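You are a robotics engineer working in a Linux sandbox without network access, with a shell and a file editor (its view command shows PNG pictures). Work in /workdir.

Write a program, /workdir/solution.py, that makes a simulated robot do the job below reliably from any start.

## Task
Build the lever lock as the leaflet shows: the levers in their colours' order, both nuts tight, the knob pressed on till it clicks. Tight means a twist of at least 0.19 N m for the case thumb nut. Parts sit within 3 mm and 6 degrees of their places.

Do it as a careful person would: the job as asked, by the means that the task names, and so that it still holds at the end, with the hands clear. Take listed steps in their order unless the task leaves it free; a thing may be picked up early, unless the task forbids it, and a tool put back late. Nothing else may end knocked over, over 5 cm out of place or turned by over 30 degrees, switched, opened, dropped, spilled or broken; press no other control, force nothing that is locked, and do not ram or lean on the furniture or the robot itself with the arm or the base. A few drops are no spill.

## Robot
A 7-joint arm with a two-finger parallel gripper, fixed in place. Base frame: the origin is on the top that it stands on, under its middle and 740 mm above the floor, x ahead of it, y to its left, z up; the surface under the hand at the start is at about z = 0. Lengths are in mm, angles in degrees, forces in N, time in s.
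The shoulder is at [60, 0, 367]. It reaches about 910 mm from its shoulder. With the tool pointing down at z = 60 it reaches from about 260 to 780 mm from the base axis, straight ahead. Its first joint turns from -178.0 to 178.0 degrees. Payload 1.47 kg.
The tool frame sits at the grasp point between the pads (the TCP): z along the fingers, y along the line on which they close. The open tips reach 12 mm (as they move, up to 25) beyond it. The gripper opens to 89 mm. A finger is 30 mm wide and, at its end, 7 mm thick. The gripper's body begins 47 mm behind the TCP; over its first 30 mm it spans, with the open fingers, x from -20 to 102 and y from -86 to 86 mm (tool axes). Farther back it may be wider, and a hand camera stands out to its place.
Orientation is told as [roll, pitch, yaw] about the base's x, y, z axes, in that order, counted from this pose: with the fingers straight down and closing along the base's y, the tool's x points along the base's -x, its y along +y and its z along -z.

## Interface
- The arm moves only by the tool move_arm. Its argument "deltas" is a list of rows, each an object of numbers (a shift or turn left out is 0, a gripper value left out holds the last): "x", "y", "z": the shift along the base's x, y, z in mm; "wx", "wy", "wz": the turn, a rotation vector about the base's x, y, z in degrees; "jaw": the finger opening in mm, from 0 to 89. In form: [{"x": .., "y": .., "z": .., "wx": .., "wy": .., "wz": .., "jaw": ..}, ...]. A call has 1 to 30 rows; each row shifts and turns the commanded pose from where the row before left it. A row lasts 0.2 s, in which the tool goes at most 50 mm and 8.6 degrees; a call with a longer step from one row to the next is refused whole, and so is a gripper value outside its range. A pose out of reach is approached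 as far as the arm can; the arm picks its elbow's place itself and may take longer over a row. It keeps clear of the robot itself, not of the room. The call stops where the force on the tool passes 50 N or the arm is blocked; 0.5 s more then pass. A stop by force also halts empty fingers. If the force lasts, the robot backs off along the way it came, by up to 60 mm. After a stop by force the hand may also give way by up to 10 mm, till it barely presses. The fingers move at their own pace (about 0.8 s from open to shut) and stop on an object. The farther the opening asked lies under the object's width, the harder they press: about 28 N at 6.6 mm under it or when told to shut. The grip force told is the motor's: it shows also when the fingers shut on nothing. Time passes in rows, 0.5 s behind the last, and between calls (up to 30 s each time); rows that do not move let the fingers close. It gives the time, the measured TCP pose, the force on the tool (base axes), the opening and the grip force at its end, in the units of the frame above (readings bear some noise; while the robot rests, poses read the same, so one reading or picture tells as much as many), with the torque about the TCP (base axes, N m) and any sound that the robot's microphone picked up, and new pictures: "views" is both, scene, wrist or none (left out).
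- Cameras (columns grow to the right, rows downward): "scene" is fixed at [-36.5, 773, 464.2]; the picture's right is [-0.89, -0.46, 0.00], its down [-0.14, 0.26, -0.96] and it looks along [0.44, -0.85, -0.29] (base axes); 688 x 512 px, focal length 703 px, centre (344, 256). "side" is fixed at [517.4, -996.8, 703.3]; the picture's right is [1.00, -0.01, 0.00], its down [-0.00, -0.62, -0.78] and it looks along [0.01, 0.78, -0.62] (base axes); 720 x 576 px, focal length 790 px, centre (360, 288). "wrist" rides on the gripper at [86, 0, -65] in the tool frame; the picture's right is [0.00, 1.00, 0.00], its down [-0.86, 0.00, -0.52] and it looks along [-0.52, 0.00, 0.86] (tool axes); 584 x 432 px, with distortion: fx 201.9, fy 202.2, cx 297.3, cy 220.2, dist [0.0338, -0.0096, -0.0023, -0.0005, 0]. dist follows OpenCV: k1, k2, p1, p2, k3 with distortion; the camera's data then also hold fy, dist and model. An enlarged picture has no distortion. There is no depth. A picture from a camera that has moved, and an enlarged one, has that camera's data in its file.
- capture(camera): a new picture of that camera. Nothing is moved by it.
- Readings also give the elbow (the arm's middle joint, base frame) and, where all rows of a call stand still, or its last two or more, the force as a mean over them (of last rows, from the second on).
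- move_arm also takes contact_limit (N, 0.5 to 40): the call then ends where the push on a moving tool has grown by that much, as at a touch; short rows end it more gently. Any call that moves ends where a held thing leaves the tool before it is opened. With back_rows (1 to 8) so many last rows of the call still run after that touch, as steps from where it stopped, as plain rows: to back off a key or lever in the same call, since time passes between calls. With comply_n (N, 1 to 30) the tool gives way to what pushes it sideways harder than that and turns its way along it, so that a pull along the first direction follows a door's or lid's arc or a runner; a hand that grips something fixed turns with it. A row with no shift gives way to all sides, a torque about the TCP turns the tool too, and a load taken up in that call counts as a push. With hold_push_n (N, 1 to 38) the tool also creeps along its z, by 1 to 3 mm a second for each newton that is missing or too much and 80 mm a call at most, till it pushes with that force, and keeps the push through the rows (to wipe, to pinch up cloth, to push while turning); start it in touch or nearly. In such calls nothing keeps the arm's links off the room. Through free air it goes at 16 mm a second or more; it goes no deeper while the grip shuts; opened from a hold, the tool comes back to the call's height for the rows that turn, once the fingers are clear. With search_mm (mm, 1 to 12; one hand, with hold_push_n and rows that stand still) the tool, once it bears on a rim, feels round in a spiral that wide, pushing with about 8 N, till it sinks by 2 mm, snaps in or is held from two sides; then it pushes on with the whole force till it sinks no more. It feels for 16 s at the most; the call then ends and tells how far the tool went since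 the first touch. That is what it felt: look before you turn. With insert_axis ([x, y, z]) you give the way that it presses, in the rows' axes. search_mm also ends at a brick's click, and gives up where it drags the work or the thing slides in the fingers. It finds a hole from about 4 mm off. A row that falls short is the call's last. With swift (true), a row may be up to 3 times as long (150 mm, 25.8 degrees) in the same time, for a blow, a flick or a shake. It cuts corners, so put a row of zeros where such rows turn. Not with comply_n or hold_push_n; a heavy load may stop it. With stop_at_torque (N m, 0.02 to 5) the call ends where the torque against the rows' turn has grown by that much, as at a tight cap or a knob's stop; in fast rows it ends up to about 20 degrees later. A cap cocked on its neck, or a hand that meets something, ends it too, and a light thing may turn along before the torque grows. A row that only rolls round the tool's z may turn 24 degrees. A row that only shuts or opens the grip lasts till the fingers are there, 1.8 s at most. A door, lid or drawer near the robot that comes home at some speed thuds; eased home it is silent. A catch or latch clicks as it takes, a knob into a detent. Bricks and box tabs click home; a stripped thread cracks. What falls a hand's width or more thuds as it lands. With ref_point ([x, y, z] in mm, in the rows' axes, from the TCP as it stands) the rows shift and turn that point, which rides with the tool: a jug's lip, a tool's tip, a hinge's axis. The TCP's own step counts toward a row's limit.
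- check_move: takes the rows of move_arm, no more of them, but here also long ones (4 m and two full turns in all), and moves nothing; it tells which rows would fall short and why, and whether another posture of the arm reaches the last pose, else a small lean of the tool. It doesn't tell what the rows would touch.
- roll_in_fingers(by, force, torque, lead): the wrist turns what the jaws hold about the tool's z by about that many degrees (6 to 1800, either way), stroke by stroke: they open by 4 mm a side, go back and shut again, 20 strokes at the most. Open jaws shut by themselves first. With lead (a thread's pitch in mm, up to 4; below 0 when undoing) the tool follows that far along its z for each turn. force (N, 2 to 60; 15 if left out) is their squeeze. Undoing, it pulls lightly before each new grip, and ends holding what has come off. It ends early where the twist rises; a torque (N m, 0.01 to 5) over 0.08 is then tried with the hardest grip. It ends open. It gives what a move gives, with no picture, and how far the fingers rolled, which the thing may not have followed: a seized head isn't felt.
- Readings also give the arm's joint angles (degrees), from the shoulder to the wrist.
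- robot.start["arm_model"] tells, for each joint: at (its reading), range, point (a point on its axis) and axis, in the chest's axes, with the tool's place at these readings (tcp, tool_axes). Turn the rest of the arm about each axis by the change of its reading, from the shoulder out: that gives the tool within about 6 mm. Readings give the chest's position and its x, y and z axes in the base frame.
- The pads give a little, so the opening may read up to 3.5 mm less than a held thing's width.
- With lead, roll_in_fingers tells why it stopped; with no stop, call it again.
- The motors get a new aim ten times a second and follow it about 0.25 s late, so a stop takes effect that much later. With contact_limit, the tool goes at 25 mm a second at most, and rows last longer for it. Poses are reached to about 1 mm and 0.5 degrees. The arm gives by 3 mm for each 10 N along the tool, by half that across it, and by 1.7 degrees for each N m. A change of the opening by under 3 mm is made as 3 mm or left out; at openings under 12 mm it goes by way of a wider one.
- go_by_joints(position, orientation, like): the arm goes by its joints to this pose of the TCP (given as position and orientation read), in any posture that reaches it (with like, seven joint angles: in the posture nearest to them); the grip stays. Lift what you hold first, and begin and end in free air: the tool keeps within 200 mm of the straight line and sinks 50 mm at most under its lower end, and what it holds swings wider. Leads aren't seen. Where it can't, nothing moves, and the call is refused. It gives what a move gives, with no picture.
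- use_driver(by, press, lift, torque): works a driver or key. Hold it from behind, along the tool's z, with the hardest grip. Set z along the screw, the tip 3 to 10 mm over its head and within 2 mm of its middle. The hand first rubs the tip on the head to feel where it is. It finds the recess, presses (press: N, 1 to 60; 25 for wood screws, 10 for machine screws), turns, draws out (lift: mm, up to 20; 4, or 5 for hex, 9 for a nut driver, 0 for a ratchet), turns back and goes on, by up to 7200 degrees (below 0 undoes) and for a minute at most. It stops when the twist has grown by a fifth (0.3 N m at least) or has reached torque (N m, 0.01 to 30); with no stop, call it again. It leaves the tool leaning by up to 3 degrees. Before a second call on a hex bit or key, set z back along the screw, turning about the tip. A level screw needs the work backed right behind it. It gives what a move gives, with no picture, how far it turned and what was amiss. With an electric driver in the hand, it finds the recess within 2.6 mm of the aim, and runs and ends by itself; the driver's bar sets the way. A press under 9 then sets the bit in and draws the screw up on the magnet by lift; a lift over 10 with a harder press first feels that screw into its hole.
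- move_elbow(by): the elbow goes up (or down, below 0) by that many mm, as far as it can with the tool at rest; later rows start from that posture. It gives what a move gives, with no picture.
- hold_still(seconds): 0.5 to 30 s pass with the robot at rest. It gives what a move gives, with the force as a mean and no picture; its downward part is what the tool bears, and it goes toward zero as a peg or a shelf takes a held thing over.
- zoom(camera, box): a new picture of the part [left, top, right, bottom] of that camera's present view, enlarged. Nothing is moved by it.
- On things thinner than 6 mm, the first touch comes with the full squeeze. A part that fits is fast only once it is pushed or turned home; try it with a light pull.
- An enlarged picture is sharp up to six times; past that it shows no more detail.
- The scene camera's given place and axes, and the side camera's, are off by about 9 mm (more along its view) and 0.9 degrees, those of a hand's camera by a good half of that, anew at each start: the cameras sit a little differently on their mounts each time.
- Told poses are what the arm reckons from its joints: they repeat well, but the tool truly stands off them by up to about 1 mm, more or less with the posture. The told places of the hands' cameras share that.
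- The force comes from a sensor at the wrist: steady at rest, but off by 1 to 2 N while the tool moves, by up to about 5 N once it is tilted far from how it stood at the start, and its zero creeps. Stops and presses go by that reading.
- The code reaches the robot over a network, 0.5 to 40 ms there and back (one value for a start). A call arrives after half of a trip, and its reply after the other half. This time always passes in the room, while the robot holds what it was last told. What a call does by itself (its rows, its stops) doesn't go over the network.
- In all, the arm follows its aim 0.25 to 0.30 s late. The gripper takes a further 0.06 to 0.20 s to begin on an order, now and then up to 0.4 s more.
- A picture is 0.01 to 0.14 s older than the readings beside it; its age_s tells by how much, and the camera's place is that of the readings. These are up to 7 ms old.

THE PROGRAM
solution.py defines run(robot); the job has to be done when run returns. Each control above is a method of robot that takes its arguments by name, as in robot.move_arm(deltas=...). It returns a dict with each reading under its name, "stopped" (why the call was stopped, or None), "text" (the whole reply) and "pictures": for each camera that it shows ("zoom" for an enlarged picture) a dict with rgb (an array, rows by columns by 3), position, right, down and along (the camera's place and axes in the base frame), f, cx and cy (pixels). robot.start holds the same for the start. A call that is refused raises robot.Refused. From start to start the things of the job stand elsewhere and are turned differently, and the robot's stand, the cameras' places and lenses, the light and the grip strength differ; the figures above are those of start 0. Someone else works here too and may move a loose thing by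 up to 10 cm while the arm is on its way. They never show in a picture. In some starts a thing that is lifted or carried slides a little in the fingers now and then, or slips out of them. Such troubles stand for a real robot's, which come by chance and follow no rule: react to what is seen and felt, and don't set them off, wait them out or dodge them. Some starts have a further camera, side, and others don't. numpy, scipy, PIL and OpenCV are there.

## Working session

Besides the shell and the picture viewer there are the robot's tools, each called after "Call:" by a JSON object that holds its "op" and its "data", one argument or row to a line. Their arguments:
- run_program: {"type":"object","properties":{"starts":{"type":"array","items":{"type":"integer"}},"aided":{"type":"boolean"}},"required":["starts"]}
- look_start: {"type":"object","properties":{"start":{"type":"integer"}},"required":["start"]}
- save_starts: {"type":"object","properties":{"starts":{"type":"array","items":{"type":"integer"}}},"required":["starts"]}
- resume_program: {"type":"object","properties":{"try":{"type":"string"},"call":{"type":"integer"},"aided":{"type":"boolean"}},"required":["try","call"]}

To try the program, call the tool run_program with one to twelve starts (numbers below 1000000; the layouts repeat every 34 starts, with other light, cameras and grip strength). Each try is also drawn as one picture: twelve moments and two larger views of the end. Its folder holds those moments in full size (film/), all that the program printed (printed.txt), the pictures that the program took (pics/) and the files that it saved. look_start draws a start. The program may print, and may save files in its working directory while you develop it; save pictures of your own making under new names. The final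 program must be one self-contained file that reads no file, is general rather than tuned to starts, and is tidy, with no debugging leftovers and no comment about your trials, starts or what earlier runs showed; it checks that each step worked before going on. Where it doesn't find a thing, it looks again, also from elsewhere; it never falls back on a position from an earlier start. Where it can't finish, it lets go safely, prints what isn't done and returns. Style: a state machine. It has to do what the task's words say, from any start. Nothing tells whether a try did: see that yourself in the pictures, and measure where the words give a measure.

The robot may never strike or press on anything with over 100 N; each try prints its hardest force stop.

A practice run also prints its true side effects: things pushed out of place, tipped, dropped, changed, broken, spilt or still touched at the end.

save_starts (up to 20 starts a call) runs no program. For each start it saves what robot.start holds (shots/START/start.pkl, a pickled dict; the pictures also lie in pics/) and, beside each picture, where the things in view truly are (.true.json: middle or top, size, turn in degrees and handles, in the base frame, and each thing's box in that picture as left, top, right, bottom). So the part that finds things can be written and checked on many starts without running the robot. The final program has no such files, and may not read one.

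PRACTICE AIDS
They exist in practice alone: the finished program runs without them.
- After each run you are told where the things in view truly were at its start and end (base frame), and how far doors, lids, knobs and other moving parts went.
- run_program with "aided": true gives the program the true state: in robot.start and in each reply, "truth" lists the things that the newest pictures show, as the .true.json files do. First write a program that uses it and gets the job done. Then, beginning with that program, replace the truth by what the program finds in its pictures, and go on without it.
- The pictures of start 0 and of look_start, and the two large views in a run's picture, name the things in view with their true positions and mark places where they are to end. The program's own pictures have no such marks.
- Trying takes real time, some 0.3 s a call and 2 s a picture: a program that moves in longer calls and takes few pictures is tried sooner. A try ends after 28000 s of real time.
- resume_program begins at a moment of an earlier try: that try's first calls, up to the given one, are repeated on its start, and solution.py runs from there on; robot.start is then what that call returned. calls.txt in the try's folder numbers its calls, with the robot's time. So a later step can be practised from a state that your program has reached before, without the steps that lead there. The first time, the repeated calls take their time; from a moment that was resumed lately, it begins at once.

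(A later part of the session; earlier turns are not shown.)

```bash
cd /workdir && cat src/d_vision.py src/e_arm.py src/f_world.py
```

```text
# ------------------------------------------------------------------------------------------------ vision

Fit = namedtuple("Fit", "pose score seen")     # score: how much of the model's edges the pictures bear out


def camera_pose(picture):
    axes = np.c_[picture["right"], picture["down"], picture["along"]]
    return rigid(Rotation.from_matrix(axes).as_matrix(), picture["position"])


def sample(image, pixels, fill=0):
    pixels = np.float32(pixels)
    return cv2.remap(image, pixels[..., 0], pixels[..., 1], cv2.INTER_LINEAR, borderValue=(fill,) * 4)


def slopes_of(image, blur):
    image = cv2.GaussianBlur(np.float32(image), (0, 0), blur)
    return cv2.Sobel(image, -1, 1, 0, scale=1 / 8), cv2.Sobel(image, -1, 0, 1, scale=1 / 8)


def evened(weight, directions):
    """Weights under which the many points of a long straight edge count for less."""
    angle = np.arctan2(directions[:, 1], directions[:, 0])
    return weight / (np.cos(angle[:, None] - np.arange(12) * np.pi / 12) ** 16
                     @ np.bincount(np.int32(np.round(angle * 12 / np.pi)) % 12, weight, 12) + 0.1 * weight.sum()) ** 0.7


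class View:
    """A picture without distortion, its camera's pose, and the boxes that stood in the way."""

    def __init__(self, picture, pose, screens=None):
        self.rgb, self.pose, self.screens = picture["rgb"], pose, screens
        self.f, self.centre = picture["f"], np.array([picture["cx"], picture["cy"]]) - 0.5
        self.size = np.array(self.rgb.shape[1::-1])

    @property
    def eye(self):
        return self.pose[:3, 3]

    def project(self, points):
        p = undo(self.pose, points)
        return p[..., :2] / np.maximum(p[..., 2:], 1.0) * self.f + self.centre

    def shows(self, pixels, margin=2):
        return ((pixels > margin) & (pixels < self.size - 1 - margin)).all(-1)

    def scale(self, point):
        """Pixels per mm at a point."""
        return self.f / max(undo(self.pose, point)[2], 1.0)

    @cached_property
    def slopes(self):
        return slopes_of(self.rgb, 0.8)

    @cached_property
    def unscreened(self):
        """A mask of the pixels that the fingers leave free."""
        mask = np.ones(self.rgb.shape[:2], np.uint8)
        for corners in self.screens.corners():
            cv2.fillConvexPoly(mask, cv2.convexHull(np.int32(np.clip(self.project(corners), -9999, 9999))), 0)
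        return cv2.erode(mask, np.ones((5, 5)), borderValue=0)

    def contour(self, body, others=(), most=None):
        """The visible edge points of a body, with their weights, their pixels and the edges' normals there."""
        points, along, weight = body.shape.contour(undo(body.pose, self.eye), most)
        points = apply(body.pose, points)
        pixels = self.project(points)
        keep = self.shows(pixels)
        for other in (*others, self.screens):
            if other is not None and keep.any():
                keep[keep] = ~other.hide(points[keep], self.eye)
        points, pixels = points[keep], pixels[keep]
        along = self.project(points + 0.1 * along[keep] @ body.pose[:3, :3].T) - pixels
        return points, weight[keep], pixels, unit(along) @ [[0, 1], [-1, 0]]

    def edges_across(self, pixels, normals, reach, count=4):
        """The offsets and strengths (0 to 1) of the best edges on a line across each point."""
        offsets = np.arange(-reach - 1, reach + 2)
        line = pixels[:, None] + offsets[:, None] * normals[:, None]
        gx, gy = (sample(slope, line) for slope in self.slopes)
        nx, ny = normals[:, 0, None, None], normals[:, 1, None, None]
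        across, along = norm(gx * nx + gy * ny), norm(gy * nx - gx * ny)
        left, mid, right = across[:, :-2], across[:, 1:-1], across[:, 2:]
        strongest = cv2.dilate(across, np.ones((1, 7)))[:, 1:-1]
        peak = (mid > left) & (mid >= right) & (mid > 0.5 * strongest)
        strength = np.maximum(mid - 1.5 * along[:, 1:-1] - 0.8, 0) * peak
        offset = offsets[1:-1] + 0.5 * (right - left) / np.maximum(2 * mid - left - right, 1e-6) * peak
        best = np.argsort(-strength, 1)[:, :count]
        strength = np.take_along_axis(strength, best, 1)
        return np.take_along_axis(offset, best, 1), strength / (strength + 5)

    def motion(self, points, normals):
        """How far each edge point moves across its edge, in pixels, as it shifts by 1 mm along x, y and z."""
        p = undo(self.pose, points)
        local = np.c_[normals, -np.sum(normals * p[:, :2], 1) / p[:, 2]] * (self.f / p[:, 2:])
        return local @ self.pose[:3, :3].T


def refine(body, views, others=(), spread=(3, 3, 3, 5, 5, 5), frame=np.eye(4), reach=3.0, slack=0.15, most=900):
    """Fits a body's pose to the edges in the views.

    spread is how far the pose may be off, along and about the axes of frame; reach is how far from the
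    model an edge is sought, and slack how far the views may disagree, both in mm.
    """
    shape, pose = body
    axes = np.kron(np.eye(2), frame[:3, :3])
    prior = axes @ np.diag(1 / np.square(spread)) @ axes.T
    score = seen = 0.0
    rounds = np.geomspace(reach, min(reach, 4 * slack), 4 if reach > 1.5 else 2)
    for wide, narrow in zip(rounds, np.r_[rounds[1:], 2 * slack]):
        pivot = apply(pose, shape.middle)
        rows = []
        for view in views:
            points, weight, pixels, normals = view.contour(Body(shape, pose), others, most)
            if len(points) < 8:
                continue
            motion = view.motion(points, normals)
            scale = norm(motion)[:, None]
            offset, strength = view.edges_across(pixels, normals, int(np.clip(wide * np.median(scale), 3, 45)))
            slope = np.c_[motion, np.radians(np.cross(points - pivot, motion))] / scale
            even = evened(weight, normals)
            rows.append(np.c_[slope, offset / scale, strength, weight, np.maximum(slack, 0.7 / scale),
                              even * weight.sum() / even.sum()])
        if not rows:
            return Fit(pose, 0.0, 0.0)
        slope, offset, strength, weight, blur, even = np.split(np.vstack(rows), (6, 10, 14, 15, 16), axis=1)
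        weight = weight[:, 0]
        back = step_between(pose, body.pose, shape.middle)
        step = np.zeros(6)
        for width in np.geomspace(wide / 2, narrow / 2, 6):
            width = np.maximum(width, blur)
            belief = strength * np.exp(-0.5 * np.square((offset - (slope @ step)[:, None]) / width))
            share = belief / (belief.sum(1, keepdims=True) + 0.15)
            worth = weight * min(0.3, 40 * len(rows) / weight.sum()) / np.square(width[:, 0])
            step = np.linalg.solve(slope.T @ (slope * (worth * share.sum(1))[:, None]) + prior,
                                   slope.T @ (worth * (share * offset).sum(1)) + prior @ back)
        pose = nudged(pose, step, pivot)
        match = strength * np.exp(-0.5 * np.square((offset - (slope @ step)[:, None]) / (1.5 * blur)))
        score, seen = match.max(1) @ even[:, 0] / weight.sum(), weight.sum()
    return Fit(pose, score, seen)


# ----------------------------------------------------------------------------------------------- the arm

SHOULDER = np.array([60.0, 0.0, 367.0])
DOWN = turn(y=180)
CAMERA = rigid(np.array([[0, 1, 0], [-0.8562, 0, -0.5167], [-0.5167, 0, 0.8562]]).T, (86, 0, -65))
WIDE_OPEN = 89
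PAD = 15.5          # half the width of a finger's pad
ROW_KEYS = ("x", "y", "z", "wx", "wy", "wz")


def tip_reach(opening):
    """How far the finger tips stand beyond the TCP."""
    return np.sqrt(55 ** 2 - (opening / 2 - 9) ** 2) - 29.7


def finger_boxes(opening):
    tip, gap = tip_reach(opening), opening / 2
    links = ((PAD, 7, 0, 41), (8, 13.5, 8, 41), (14, 16, 38, 55), (6, min(45, 86 - gap), 55, 100))
    return [(-x, x, side * gap, side * (gap + y), tip - low, tip - high)
            for x, y, low, high in links for side in (1, -1)]


def hand_boxes(opening):
    body = [(-37, 37, -52, 52, -150, -45), (72, 106, -13, 13, -92, -55), (35, 90, -10, 10, -130, -80),
            (-55, -33, -25, 25, -118, -82), (-45, 45, -45, 45, -330, -150)]
    return Boxes((np.eye(4), limits) for limits in finger_boxes(opening) + body)


@lru_cache(None)
def hand_points(opening):
    """Points on the hand, dense at the finger ends; the rest is taken a little larger than it is."""
    boxes = hand_boxes(opening)
    points = []
    for number, (pose, half) in enumerate(zip(boxes.poses, boxes.half)):
        step, spare = (2.0, 0) if number < 4 else (7, 1) if number < 8 else (16, 5)
        grid = lattice(*(span(-h, h, step) for h in half + spare))
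        points.append(apply(pose, grid[(np.abs(grid) > half + spare - 1e-6).any(1)]))
    points = np.vstack(points)
    sparse = (points[:, 2] > tip_reach(opening) - 12) | (np.arange(len(points)) % 3 == 0) | (points[:, 2] < -20)
    return np.float32(points[sparse])


def polar(pose):
    """A tool pose as the arm sees it: azimuth, radius, height, roll of the last joint, and lean."""
    azimuth = heading(pose[:3, 3] - SHOULDER)
    seen = turn(z=-azimuth) @ pose
    lean = aligning(-EZ, seen[:3, 2])
    roll = -heading((inverse(lean) @ seen)[:3, 0])
    return np.r_[azimuth, norm((pose[:3, 3] - SHOULDER)[:2]), pose[2, 3], roll, rotation_vector(lean)[:2]]


def from_polar(azimuth, radius, height, roll, lean_x=0.0, lean_y=0.0):
    return (shift(SHOULDER[0]) @ turn(z=azimuth) @ shift(radius, 0, height) @ turn(lean_x, lean_y)
            @ turn(z=180 - roll) @ DOWN)


class Chain:
    """The arm's joints, solved for many tool poses at once with the elbow up."""

    def __init__(self, start):
        model, chest = start["arm_model"], np.array(start["chest position"])
        self.at, self.points, self.axes = np.array(model["at"]), model["point"] + chest, unit(model["axis"])
        self.low, self.high = np.transpose(model["range"]) + [[4, 4, 4, 39, 10, 6, 20], [-4, -4, -4, -3, -10, -6, -20]]
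        self.tool = rigid(Rotation.from_matrix(np.transpose(model["tool_axes"])).as_matrix(), model["tcp"] + chest)
        self.kit = None

    def forward(self, joints):
        """The tool's poses, how they change with each joint, and where the joints are."""
        pose, points, axes = np.tile(np.eye(4), (len(joints), 1, 1)), [], []
        for angle, point, axis in zip(np.radians(joints - self.at).T, self.points, self.axes):
            points.append(pose[:, :3, :3] @ point + pose[:, :3, 3])
            axes.append(pose[:, :3, :3] @ axis)
            link = np.tile(np.eye(4), (len(joints), 1, 1))
            link[:, :3, :3] = Rotation.from_rotvec(angle[:, None] * axis).as_matrix()
            link[:, :3, 3] = point - link[:, :3, :3] @ point
            pose = pose @ link
        pose, points, axes = pose @ self.tool, np.stack(points, 1), np.stack(axes, 1)
        return pose, np.concatenate([np.cross(axes, pose[:, None, :3, 3] - points), 200 * axes], 2), points

    def solve(self, poses):
        """Joint angles for each pose, and whether they reach it."""
        poses = np.asarray(poses)
        azimuth = heading((poses[:, :3, 3] - SHOULDER).T)
        joints = np.tile([0.0, 15, 0, 80, 0, 65, 0], (len(poses), 1))
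        joints[:, 0], joints[:, 6] = azimuth, wrapped(azimuth - heading((poses[:, :3, 0] - poses[:, :3, 2] * (
            poses[:, 2:3, 0] / np.minimum(poses[:, 2:3, 2] - 1, -0.1))).T))
        for _ in range(24):
            now, slopes, places = self.forward(joints)
            twist = Rotation.from_matrix(poses[:, :3, :3] @ now[:, :3, :3].transpose(0, 2, 1)).as_rotvec()
            error = np.c_[poses[:, :3, 3] - now[:, :3, 3], 200 * twist]
            slopes[:, 2] = 0
            step = np.linalg.solve(slopes @ slopes.transpose(0, 2, 1) + 150 * np.eye(7), slopes @ error[..., None])
            step = np.degrees(step[..., 0])
            joints = np.clip(joints + step * 25 / np.maximum(np.abs(step).max(1, keepdims=True), 25),
                             self.low, self.high)
        return joints, (norm(error) < 1.5) & self.under_shelf(places)

    def under_shelf(self, places):
        """Whether the forearm and the wrist keep off the shelf."""
        if self.kit is None:
            return True
        limb = undo(self.kit, np.vstack([np.linspace(places[:, 3], places[:, 5], 8), places[None, :, 6]]))
        return (norm(np.maximum((SHELF_FRONT, SHELF_BOTTOM) - limb[..., 1:], 0)) > 85).all(0)


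class Arm:
    """Moves the tool, works the fingers and takes pictures with the hand's camera."""

    def __init__(self, robot):
        self.robot, self.reading, self.chain = robot, robot.start, Chain(robot.start)
        self.lens = robot.start["pictures"]["wrist"]
        self.mount = np.eye(4)      # how far the camera truly sits off its told place
        self.aim = self.tool        # the commanded pose, from which the rows count

    @property
    def tool(self):
        lean = Rotation.from_euler("xyz", self.reading["orientation"], degrees=True).as_matrix()
        return rigid(lean, self.reading["position"]) @ DOWN

    @property
    def opening(self):
        return self.reading["width"]

    @property
    def force(self):
        return np.array(self.reading["ft_force"])

    def take(self, reading):
        """Takes the reply of a call that leaves the commanded pose unknown."""
        self.reading = reading
        self.aim = self.tool

    def rows(self, poses, stride, swing=8.0):
        rows, last = [], self.aim
        for pose in poses:
            step = step_between(last, pose)
            count = max(1, int(np.ceil(max(norm(step[:3]) / stride, norm(step[3:]) / swing))))
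            rows += [step / count] * count
            last = pose
        return rows

    def can_follow(self, poses):
        """Asks the robot whether it could lead the tool through these poses from its present posture."""
        rows = [dict(zip(ROW_KEYS, map(float, row))) for row in self.rows(poses, 999, 999)]
        return "every row is in reach" in self.robot.check_move(deltas=rows)["text"]

    def move(self, *poses, stride=48.0, swing=8.0, jaw=None, rest=1, **options):
        """Leads the tool through the poses; tells whether it got there without a stop."""
        rows = self.rows(poses, stride, swing) + [np.zeros(6)] * rest
        for first in range(0, len(rows), 30):
            deltas = [dict(zip(ROW_KEYS, map(float, row))) for row in rows[first:first + 30]]
            if jaw is not None:
                deltas[0]["jaw"] = float(np.clip(jaw, 0, WIDE_OPEN))
            self.reading = self.robot.move_arm(deltas=deltas, **options)
            for row in rows[first:first + 30]:
                self.aim = nudged(self.aim, row)
            if self.reading["stopped"] or norm(step_between(self.aim, self.tool)) > 5:
                self.aim = self.tool
                return False
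        miss = step_between(self.aim, self.tool)
        if rest and "hold_push_n" not in options:
            self.aim = nudged(self.aim, miss * np.clip(norm(miss[:3]) - 0.3, 0.15, 0.7))
        return True

    def settle(self, pose):
        """Goes to a pose nearby, as exactly as the motors' steps allow."""
        for _ in range(3):
            self.move(pose, stride=3, swing=2)
            if norm((pose - self.tool)[:2, 3]) < 0.35:
                return

    def grip(self, opening):
        self.reading = self.robot.move_arm(deltas=[{"jaw": float(np.clip(opening, 0, WIDE_OPEN))}])

    def wait(self, seconds=0.5):
        self.reading = self.robot.hold_still(seconds=seconds)

    def raise_elbow(self):
        """Brings the arm into the posture that the plans assume, with the tool at rest."""
        if abs(self.reading["joint angles"][2]) > 12:
            self.reading = self.robot.move_elbow(by=250)

    def zoom(self, points, margin=8.0):
        """An enlarged view of these points, with a margin in mm around them."""
        seen = undo(self.tool @ CAMERA @ self.mount, np.atleast_2d(points))
        depth = np.maximum(seen[:, 2:], 20)
        flat = np.vstack([(seen[:, :2] + side) / depth for side in (-margin, margin)])
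        square = np.minimum(np.square(norm(flat)), 2.5)[:, None]
        bend = 1 + self.lens["dist"][0] * square + self.lens["dist"][1] * square ** 2
        size = np.array(self.lens["rgb"].shape[1::-1])
        pixels = np.clip(flat * bend * self.lens["f"] + (self.lens["cx"], self.lens["cy"]), 0, size)
        half = size * max((np.ptp(pixels, axis=0) / size).max(), 1 / 6) / 2
        middle = np.clip((pixels.min(0) + pixels.max(0)) / 2, half, size - half)
        box = [int(round(v)) for v in np.r_[middle - half, middle + half]]
        picture = self.robot.zoom(camera="wrist", box=box)["pictures"]["zoom"]
        told = camera_pose(picture)
        told[:3, 3] = (told[:3, 3] + apply(self.tool, CAMERA[:3, 3])) / 2
        return View(picture, told @ self.mount, Boxes((self.tool, box) for box in finger_boxes(self.opening)))


# --------------------------------------------------------------------------------------------- obstacles

ROOMS = np.array([-1, 0, 0.5, 1, 2, 3.5, 6, 10])     # the steps in which room to the side is told


def ground(kit, x, y, inset=0):
    """The height of the table, the mat or the leaflet at these places."""
    u, v = (row[0] * x + row[1] * y + row[3] for row in np.float32(inverse(kit)[:2]))
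    mat = (u > MAT[0] + inset) & (u < MAT[1] - inset) & (v > MAT[2] + inset) & (v < MAT[3] - inset)
    leaflet = (v - LEAFLET_FOOT - 3 * inset) / np.float32(np.tan(np.radians(LEAFLET_LEAN)))
    return np.maximum(leaflet, np.float32(kit[2, 3]) + mat * np.float32(MAT_TOP))


class Terrain:
    """A height map of all that stands around a place."""

    def __init__(self, kit, bodies, centre, reach=250, cell=0.5):
        self.low, self.cell, self.size = np.float32(centre[:2]) - reach, cell, int(2 * reach / cell)
        x, y = np.ix_(*(low + (np.arange(self.size, dtype=np.float32) + 0.5) * cell for low in self.low))
        heights = np.zeros((self.size, self.size), np.float32)
        for body in bodies:
            if norm(body.middle[:2] - centre[:2]) < 1.5 * reach + body.shape.radius:
                points = apply(body.pose, body.shape.fine_skin if cell < 1.5 else body.shape.skin)
                np.maximum.at(heights, self.cells(points), np.float32(points[:, 2]))
        heights = cv2.morphologyEx(heights, cv2.MORPH_CLOSE, np.ones((3, 3)))
        heights[(x < 136) & (y > -132) & (y < 235)] = 103
        heights[np.hypot(x - SHOULDER[0], y) < 72] = 600
        if kit is not None:
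            heights = np.maximum(heights, ground(kit, x, y))
        heights[[0, -1]] = heights[:, [0, -1]] = 0
        self.heights = heights

    @cached_property
    def widened(self):
        heights = np.int16(np.minimum(self.heights, 3000) * 10)
        discs = (cv2.getStructuringElement(cv2.MORPH_ELLIPSE, (2 * round(room / self.cell) + 1,) * 2)
                 for room in ROOMS[1:])
        maps = np.stack([cv2.dilate(heights, disc) for disc in discs], -1)
        maps[[0, -1]] = maps[:, [0, -1]] = 0
        return maps

    def cells(self, points):
        cells = np.clip(((points[..., :2] - self.low) / self.cell).astype(np.int32), 0, self.size - 1)
        return cells[..., 0], cells[..., 1]

    def lifts(self, poses, points):
        """How far the points must rise at each pose to be clear, for each step of room to the side."""
        poses = np.float32(poses)
        placed = np.float32(points) @ poses[:, :3, :3].transpose(0, 2, 1) + poses[:, None, :3, 3]
        return (self.widened[self.cells(placed)] - np.int16(placed[..., 2:] * 10)).max(1) / 10

    def room(self, poses, points, above=0.3):
        """How much room to the side the points have at each pose; below zero where they would touch."""
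        return ROOMS[(self.lifts(poses, points) <= -above).sum(1)]
```

```bash
cd /workdir && cat src/g_find.py src/h_plan.py
```

```text
# ----------------------------------------------------------------------------------------- finding things

BINS = 8                    # edge directions told apart in the coarse search
SURE, LIKELY = 0.5, 0.4     # the scores from which a part counts as seen: from afar, and from close by
WORK_PLACE = (((-320, -340), (450, 165)), ((-420, -420), (520, 175)))     # searched at first, and thoroughly


class Relief:
    """The evidence for level edges at any height over a patch of the table, fused from several viewpoints."""
    CELL, LAYER, BORDER = 1.5, 3.0, 70

    def __init__(self, stations, low, high, frame):
        self.frame, self.low = frame, np.array(low, float) - self.BORDER * self.CELL
        self.size = ((np.array(high) - low) / self.CELL).astype(int) + 2 * self.BORDER
        self.grounds = [self.ground(views) for views in stations]
        self.layers = {}

    def ground(self, views):
        """A station's edges as they fall on the table, by direction, and where it saw the table."""
        spots = self.low + (lattice(*map(np.arange, 2 * self.size)) - 0.5) * self.CELL / 2
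        spots = apply(self.frame, lift(spots)).reshape(*2 * self.size, 3)
        maps, seen = np.zeros((BINS, *self.size), np.float32), np.zeros(self.size, np.float32)
        for view in views:
            pixels = view.project(spots)
            free = cv2.erode(sample(view.unscreened, pixels), np.ones((3, 3)))
            y, x, width, height = (np.array(cv2.boundingRect(free)) + 1) // 2
            if min(width, height) < 8:
                continue
            fine = np.s_[2 * x:2 * (x + height - 1), 2 * y:2 * (y + width - 1)]
            coarse = np.s_[x:x + height - 1, y:y + width - 1]
            gy, gx = slopes_of(sample(cv2.GaussianBlur(view.rgb, (0, 0), 0.6), pixels[fine]), 0.5)
            xx, xy, yy = (np.einsum("ijk,ijk->ij", a, b) * free[fine] for a, b in ((gx, gx), (gx, gy), (gy, gy)))
            for number, angle in enumerate(np.arange(BINS) * np.pi / BINS):
                c, s = float(np.cos(angle)), float(np.sin(angle))
                across = np.abs(c * c * xx + 2 * c * s * xy + s * s * yy)
                strength = np.maximum(np.sqrt(across) - 1.2 * np.sqrt(np.abs(xx + yy - across)) - 1, 0)
                strength = cv2.dilate(strength / (strength + 10), np.ones((3, 3)))
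                strength = cv2.GaussianBlur(strength, (0, 0), 1.2)[::2, ::2]
                maps[number][coarse] = np.maximum(maps[number][coarse], strength)
            seen[coarse] = np.maximum(seen[coarse], free[fine][::2, ::2])
        maps = [m - 0.7 * cv2.blur(m, (9, 9)) for m in maps]
        return undo(self.frame, views[0].eye), np.dstack(maps + [seen])

    def layer(self, number):
        if number not in self.layers:
            total = 0
            for eye, ground in self.grounds:
                scale = eye[2] / (eye[2] - number * self.LAYER)
                x, y = (eye[:2] - self.low) / self.CELL * (1 - scale)
                total = total + cv2.warpAffine(ground, np.array([[scale, 0, y], [0, scale, x]]), tuple(self.size[::-1]),
                                               flags=cv2.INTER_LINEAR | cv2.WARP_INVERSE_MAP)
            mean = total[..., :BINS] / np.maximum(total[..., BINS:], min(1.5, len(self.grounds)))
            self.layers[number] = np.ascontiguousarray(np.int16(300 * mean).transpose(2, 0, 1))
        return self.layers[number]

    def search(self, shape, rests, levels, count):
        """The poses, resting at one of the levels, at which a shape's outline from above matches best."""
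        width, height = self.size - 2 * self.BORDER
        best, poses = np.zeros((width, height), np.int32), []
        for up in rests:
            pose = aligning(up + 1e-4 * EY, EZ) @ shift(*-shape.middle)
            pose = shift(z=-apply(pose, shape.hull)[:, 2].min()) @ pose
            points, along, weight = shape.contour(undo(pose, 2000 * EZ))
            weight = evened(weight, along @ pose[:3, :3].T)
            chosen = np.searchsorted(np.cumsum(weight), (np.arange(64) + 0.5) / 64 * weight.sum())
            points, along = apply(pose, points[chosen]), along[chosen] @ pose[:3, :3].T
            for yaw in span(0, 360, min(30, np.degrees(3.5 / norm(points[:, :2]).max())))[:-1]:
                cells = np.int32(np.round(apply(turn(z=yaw), points)[:, :2] / self.CELL)) + self.BORDER
                bins = np.int32(np.round((heading(along.T) + yaw + 90) / 180 * BINS)) % BINS
                for level in levels:
                    layers = np.int32(np.round((points[:, 2] + level) / self.LAYER))
                    score = np.zeros((width, height), np.int16)
                    for (x, y), number, direction in zip(np.clip(cells, 0, 2 * self.BORDER), layers, bins):
                        score += self.layer(number)[direction, x:x + width, y:y + height]
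                    np.maximum(best, (np.int32(score) << 14) + len(poses), out=best)
                    poses.append(shift(z=level) @ turn(z=yaw) @ pose)
        for _ in range(count):
            x, y = np.unravel_index(best.argmax(), best.shape)
            if best[x, y] <= 0:
                return
            place = self.low + (np.array([x, y]) + self.BORDER) * self.CELL
            yield self.frame @ shift(*place) @ poses[best[x, y] % (1 << 14)]
            cv2.circle(best, (int(y), int(x)), int(max(0.4 * shape.radius, 9) / self.CELL), 0, -1)


def showing(stations, body):
    """Of each station, the fewest views that show all that it saw of a body."""
    views = []
    for station in stations:
        shown = np.array([view.shows(view.project(body.hull)) for view in station])
        for _ in range(2):
            best = shown.sum(1).argmax()
            if shown[best].mean() > 0.1:
                views.append(station[best])
                shown &= ~shown[best]
    return views


def at_rest(body):
    """The pose in which a body comes to lie if it is let go on a level top."""
    up = body.pose[:3, :3] @ body.shape.settled(body.pose[2, :3])
    pose = nudged(body.pose, np.r_[0, 0, 0, rotation_vector(aligning(up, EZ))], body.middle)
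    return shift(z=body.hull[:, 2].min() - apply(pose, body.shape.hull)[:, 2].min()) @ pose


def best_fit(kind, guesses, views, others, kit, slack):
    """The best fit of a part near any of the guesses or their look-alikes; it favours one that lies flat."""
    terrain = Terrain(kit, others, apply(guesses[0], kind.shape.middle), kind.shape.radius + 45, 1.5)

    def fitted(pose, reach, spread=(3, 3, 3, 10, 10, 10)):
        fit = refine(Body(kind.shape, pose), views, others, spread, reach=reach, slack=slack, most=450)
        skin = apply(fit.pose, kind.shape.skin)
        sunk = (ground(kit, skin[:, 0], skin[:, 1], 2) - skin[:, 2]).max()
        afloat = terrain.lifts([np.eye(4)], skin)[0, 3]
        return fit._replace(score=fit.score * np.exp(-max(sunk - 1, -afloat - 1, 0) / (50 * slack)))

    def best(fits):
        most = max(fit.seen for fit in fits) + 1e-6
        return max(fits, key=lambda fit: fit.score * min(1.0, fit.seen / (0.6 * most)))

    fit = best([fitted(guess, 3.0) for guess in guesses])
    fit = best([fit] + [fitted(fit.pose @ like, 2.0) for like in kind.likes])
    up = min(kind.rests, key=lambda up: angle_between(up, fit.pose[2, :3]))
    if np.abs(up).max() < 1 or angle_between(up, fit.pose[2, :3]) > 8:
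        return fit
    upright = rotation_vector(aligning(fit.pose[:3, :3] @ up, EZ))
    flat = nudged(fit.pose, np.r_[0, 0, 0, upright], apply(fit.pose, kind.shape.middle))
    foot = apply(flat, kind.shape.hull)[:, 2].min() - kit[2, 3]
    level = min((0, MAT_TOP, *(home[2, 3] for home in kind.homes)), key=lambda level: abs(level - foot))
    if abs(level - foot) > 4:
        return fit
    flat = fitted(shift(z=level - foot) @ flat, 2.5, (3, 3, 0.3, 0.15, 0.15, 10))
    return flat if flat.score > fit.score - 0.04 else fit


def sight_parts(parts, stations, fixed, kit, thorough):
    """The fits of these parts' kinds that the views of a survey offer, the best first."""
    sightings, sure = [], []

    def note(kind, fit):
        sightings.append((kind, fit))
        body = Body(kind.shape, fit.pose)
        if fit.score > SURE + 0.05 and not any(body.clashes(other) for other in fixed + sure):
            sure.append(body)

    wanted = Counter(part.kind for part in parts)
    for kind in wanted:
        known = [part.pose for part in parts if part.kind is kind and part.pose is not None]
        for pose in [kit @ home for home in kind.homes] + known:
            body = Body(kind.shape, pose)
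            fit = refine(body, showing(stations, body), fixed, (1, 1, 0.3, 0.2, 0.2, 3), reach=2, slack=0.3, most=450)
            note(kind, fit._replace(score=1.2 * fit.score))
    relief = Relief(stations, *WORK_PLACE[thorough], kit)
    for kind, count in wanted.items():
        count -= sum(body.shape is kind.shape for body in sure)
        if count <= 0:
            continue
        levels = (0, MAT_TOP, *{home[2, 3] for home in kind.homes}) + thorough * (22, FLOOR, 42, 52, WALL_TOP + 4)
        found = (Body(kind.shape, pose) for pose in relief.search(kind.shape, kind.rests, levels, 60))
        for body in islice((body for body in found if not any(map(body.clashes, fixed + sure))), 4 + count):
            note(kind, best_fit(kind, [body.pose], showing(stations, body), fixed + sure, kit, 0.3))
    return sorted((pair for pair in sightings if pair[1].score > 0.25), key=lambda pair: -pair[1].score)


def paint_of(pose, views):
    """The shares of red, green and blue in the colour at a lever's round end."""
    spots = apply(pose, lattice(span(8, 19, 1), span(-6, 6, 1), (3,)))
    colours = [sample(view.rgb, view.project(spots)[None])[0] for view in views
               if view.shows(view.project(spots)).all() and not view.screens.hide(spots, view.eye).any()]
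    colour = np.median(np.vstack(colours + [np.ones(3)]), axis=0) + 1
    return colour / colour.sum()


def colour_of(pose, views):
    paint = paint_of(pose, views)
    return min(PAINTS, key=lambda name: norm(paint - PAINTS[name]))


def sort_levers(levers, stations):
    """Deals the poses found for levers out among the levers by their colours."""
    poses = [lever.pose for lever in levers if lever.pose is not None]
    seen = np.reshape([paint_of(pose, showing(stations, Body(LEVER.shape, pose))) for pose in poses], (-1, 1, 3))
    wanted = np.reshape([PAINTS[lever.name.split()[0]] for lever in levers], (-1, 3))
    for lever in levers:
        lever.pose = None
    for found, number in zip(*linear_sum_assignment(np.square(seen - wanted).sum(2))):
        levers[number].pose = poses[found]


def fit_in_hand(guess, view, others, tool):
    """Fits a held part: where it is expected, or else where it may have slid to between the pads."""
    fit = refine(guess, [view], others, (0.4, 0.5, 0.3, 1, 1, 2), tool, reach=1.4)
    slid = [refine(Body(guess.shape, pose), [view], others, (2, 0.5, 2, 1, 6, 3), tool, reach=3)
            for pose in (guess.pose, shift(z=-4) @ guess.pose)]
    slid = max(slid, key=lambda fit: fit.score)
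    return slid if slid.score > fit.score + 0.06 else fit


def fit_in_seat(seated, views, others):
    """Fits a part that has been let go at its seat: there, or else held up above it."""
    fit = refine(seated, views, others, (0.6, 0.6, 0.3, 0.5, 0.5, 3), reach=1.5)
    high = [refine(Body(seated.shape, shift(z=height) @ seated.pose), views, others, (1, 1, 2, 5, 5, 4), reach=3)
            for height in (0, 3, 6, 10)]
    high = max([fit] + [f for f in high if f.pose[2, 3] > seated.pose[2, 3] - 0.8], key=lambda fit: fit.score)
    return high if high.score > fit.score + 0.06 else fit


def calibrated(eyes, cases):
    """The camera's true mount and the kit's pose, from the case's poses as seen from the told camera poses."""
    corners = lattice((-75, 100), (-58, 58), (45,))
    seen = [undo(eye, apply(case, corners)) for eye, case in zip(eyes, cases)]
    first = shift(*cases[0][:2, 3]) @ turn(z=heading(cases[0][:3, 0]))

    def poses(x):
        return shift(*x[:3]) @ turn(*x[3:6]), first @ shift(*x[6:9]) @ turn(*x[9:])

    def misses(x):
        mount, kit = poses(x)
        rows = [(apply(eye @ mount, points) - apply(kit, corners)).ravel() / 0.5 for eye, points in zip(eyes, seen)]
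        return np.r_[np.concatenate(rows), x / (8, 8, 8, 1, 1, 1, 99, 99, 0.3, 0.03, 0.03, 99)]

    result = least_squares(misses, np.zeros(12), loss="soft_l1")
    return *poses(result.x), 0.5 * np.median(np.abs(result.fun))


# ------------------------------------------------------------------------------------------ planning holds

Grips = namedtuple("Grips", "poses costs width")    # tool poses in a part's frame that share one orientation
Plan = namedtuple("Plan", "cost grip width opening target seating")
PICK_SPARE, RELEASE_SPARE = 5, 2    # the least by which the fingers stand wider than the part
STEEPEST = 68                       # the most that the tool may lean


@lru_cache(None)
def grips_of(kind):
    """All the ways to hold a part, each with a cost that grows as the hold gets less sure."""
    families = []
    for handle in kind.handles:
        face = lattice(span(*handle.across, 1.5), span(*handle.up, 1))
        balance = undo(handle.frames[0], kind.shape.balance)[::2]
        places = lattice(span(handle.across[0] - 12, handle.across[1] + 12, 3),
                         handle.depths or np.arange(handle.up[1] - 2.3, handle.up[0] - 24, -2.0))
        for tilt in range(-180, 180, 10):
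            axes = turn(y=-tilt) @ DOWN
            side, along = axes[:3:2, 0], axes[:3:2, 2]
            tips = places + (0, PAD * abs(along[0]))
            deep, off = (tips[:, None] - face) @ along, (face - tips[:, None]) @ side
            patch = (deep > 1.5) & (deep < 28) & (np.abs(off) < PAD - 2.5)
            share = patch / np.maximum(patch.sum(1, keepdims=True), 1)
            middle = share @ face
            spread = np.sum(share * norm(face - middle[:, None]), 1)
            costs = ((2 + kind.mass * norm(middle - balance) / 700) / (spread + 2) + np.abs(np.sum(share * off, 1)) / 25
                     + 4 / np.clip((deep * patch).max(1), 1, 14))
            kept = np.flatnonzero(patch.any(1))
            kept = kept[np.argsort(costs[kept])]
            poses = np.tile(axes, (len(kept), 1, 1))
            poses[:, :3:2, 3] = tips[kept] - along * tip_reach(handle.width)
            families += [Grips(frame @ poses @ hand, costs[kept], handle.width)
                         for frame in handle.frames for hand in spins(180) if len(kept)]
    return families


def fits_between_fingers(shape, grips, width):
    """For each grip, whether nothing of the part but its handle is in the hand's way."""
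    skin = shape.skin[::max(1, len(shape.skin) // 900)]
    local = np.abs((skin - grips[:, None, :3, 3]) @ grips[:, :3, :3] + (0, 0, 99))
    x, y, behind = local[..., 0], local[..., 1], tip_reach(width) + 99 - local[..., 2]
    finger = (x < PAD + 1) & (y > width / 2 + 0.6) & (y < width / 2 + 20) & (behind > -0.5)
    return ~(finger | ((behind > 50) & (x < 60))).any(1)


class Planner:
    """Finds a grip that serves both where a part lies and where it is to go."""

    def __init__(self, chain, kit, others, part):
        self.chain, self.kit, self.others, self.part = chain, kit, others, part
        self.shape, self.refused = part.kind.shape, []
        self.around = Terrain(kit, others, part.body.middle)
        families = [f for f in grips_of(part.kind) if (part.pose @ f.poses[0])[2, 2] < -np.cos(np.radians(STEEPEST))]
        costs = self.strain([part.pose @ f.poses[0] for f in families])
        self.families = [(cost, f) for cost, f in zip(costs, families) if np.isfinite(cost)]
        self.picks = {}

    def strain(self, poses):
        """How awkward each tool pose is for the arm; without end where it is out of reach."""
        poses = np.reshape(poses, (-1, 4, 4))
        if not len(poses):
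            return np.zeros(0)
        joints, reached = self.chain.solve(poses)
        lean = angle_between(poses[:, :3, 2], -EZ)
        cost = lean / 90 + (lean / 50) ** 2 + 0.4 * (joints[:, 6] / 150) ** 4 + 0.4 * (np.abs(joints[:, 5]) < 10)
        return np.where(reached & (lean < STEEPEST), cost + 0.3 * (joints[:, 3] < 42), np.inf)

    def pickable(self, family):
        """The grips of a family for which there is room where the part lies, their costs and openings."""
        if id(family) not in self.picks:
            hand = hand_points(round(family.width + PICK_SPARE))
            kept = np.flatnonzero(self.around.room(self.part.pose @ family.poses, hand[::9]) >= 0)
            kept = kept[fits_between_fingers(self.shape, family.poses[kept], family.width)][:220]
            room = self.around.room(self.part.pose @ family.poses[kept], hand)
            kept, room = kept[room >= 0.5], room[room >= 0.5]
            self.picks[id(family)] = (family.poses[kept], family.costs[kept] + 0.8 / room,
                                      family.width + PICK_SPARE + np.minimum(room, 6))
        return self.picks[id(family)]

    def choose(self, options, terrain, drop, spare, seating):
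        """The best plan among options of (cost so far, family of grips, the part's pose at the end)."""
        best = None
        for cost, family, target in sorted(options, key=lambda option: option[0] + option[1].costs[0]):
            if not cost + family.costs[0] < (best.cost - 0.15 if best else 99):
                break
            grips, costs, openings = self.pickable(family)
            if seating and self.part.kind is NUT:
                costs = costs + 99 * (np.abs(grips[:, :2, 2:]).max((1, 2)) > 0.01)
            hand = hand_points(round(family.width + spare))
            lifts = np.maximum(terrain.lifts(target @ grips, hand) + 0.4, 0)[:, 1:]
            fall = np.where(lifts <= drop, 0.5 / ROOMS[2:] + lifts / max(drop, 4), 99).min(1)
            totals = cost + costs + fall
            for index in np.argsort(totals)[:3]:
                ends = np.array([self.part.pose, target]) @ grips[index]
                fresh = not any(np.allclose(ends[0][:3, :3], pose[:3, :3], atol=0.1) for pose in self.refused)
                if totals[index] < (best.cost if best else 99) and fresh and np.isfinite(self.strain(ends)).all():
                    best = Plan(totals[index], grips[index], family.width, openings[index], target, seating)
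        return best

    def to_seat(self):
        kind, seat = self.part.kind, self.kit @ self.part.seat
        options = [(cost, family, seat @ twin) for cost, family in self.families for twin in kind.twins
                   if (twin @ family.poses[0])[2, 2] < (-0.999 if kind is NUT else -0.37)]
        strains = self.strain([target @ family.poses[0] for _, family, target in options])
        options = [(cost + 1.5 * strain, *rest) for (cost, *rest), strain in zip(options, strains)]
        return self.choose(options, Terrain(self.kit, self.others, seat[:3, 3]), kind.drop, RELEASE_SPARE, True)

    def better_ups(self):
        """Directions that may point up as the part is let go so that it comes to lie more upright, with costs."""
        now, ups = self.part.pose[2, :3], []
        goals = np.unique(np.round([twin[:3, 2] for twin in self.part.kind.twins]), axis=0)
        upset = angle_between(goals, now).min()
        for goal in goals:
            ups.append((0.0, goal))
            sides = Lathe.spokes(1) if angle_between(goal, now) > 150 else [unit(now * (1, 1, 0))]
            for side in sides if upset > 20 else ():
                way = [goal * np.cos(a) + side * np.sin(a) for a in np.radians(np.arange(6, 150, 6))]
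                rests = [self.shape.settled(up) for up in way]
                for up, rest, beyond in zip(way, rests, rests[1:]):
                    left = angle_between(goals, rest).min()
                    if left < upset - 30 and angle_between(rest, beyond) < 20:
                        ups.append((left / 15 + angle_between(up, rest) / 12, up))
        return ups

    def free_spot(self):
        """A place at a handy reach, flat and clear far enough around."""
        terrain = Terrain(self.kit, self.others, self.kit[:3, 3], 500, 2.0)
        uneven = cv2.morphologyEx(terrain.heights, cv2.MORPH_GRADIENT, np.ones((3, 3))) > 1
        tall = terrain.heights > MAT_TOP + 2
        spots = apply(self.kit, lattice(span(-280, 300, 10), span(-260, 110, 10), (0,)))
        flat, clear = (2 * cv2.distanceTransform(np.uint8(~mask), cv2.DIST_L2, 3)[terrain.cells(spots)]
                       for mask in (uneven, tall))
        spots[:, 2] = terrain.heights[terrain.cells(spots)]
        costs = (np.abs(norm((spots - SHOULDER)[:, :2]) - 540) / 60 + norm(spots - self.part.body.middle) / 300
                 + (spots[:, 2] < 5) * 0.5 + np.maximum(self.shape.radius + 60 - clear, 0) / 15
                 + 99 * ((flat < self.shape.radius + 14) | (spots[:, 2] > MAT_TOP + 2)))
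        return spots[costs.argmin()]

    def to_table(self):
        """A plan that sets the part down more upright or handier than it lies now."""
        spot, options = self.free_spot(), []
        rests = []
        for cost, up in self.better_ups():
            pose = aligning(up + 1e-6 * EY, EZ) @ shift(*-self.shape.middle)
            rests.append((cost, shift(z=-apply(pose, self.shape.hull)[:, 2].min()) @ pose))
        for cost, family in self.families:
            body = np.vstack(hand_boxes(family.width + 6).corners()[6:])
            fitting = [(more + (angle_between(pose[:3, :3] @ family.poses[0][:3, 2], -EZ) / 45) ** 2, pose)
                       for more, pose in rests if apply(pose @ family.poses[0], body)[:, 2].min() > -4]
            for more, pose in sorted(fitting, key=lambda pair: pair[0])[:3]:
                options.append((cost + more, family, pose))
        options = [option for option in sorted(options, key=lambda option: option[0] + option[1].costs[0])[:400]
                   if len(self.pickable(option[1])[0])][:60]
        options = [(cost, family, shift(*spot) @ spin @ pose) for cost, family, pose in options for spin in spins(30)]
        strains = self.strain([target @ family.poses[0] for _, family, target in options])
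        options = [(cost + 0.5 * strain, *rest) for (cost, *rest), strain in zip(options, strains)]
        return self.choose(options, Terrain(self.kit, self.others, spot), 0.0, 6, False)
```

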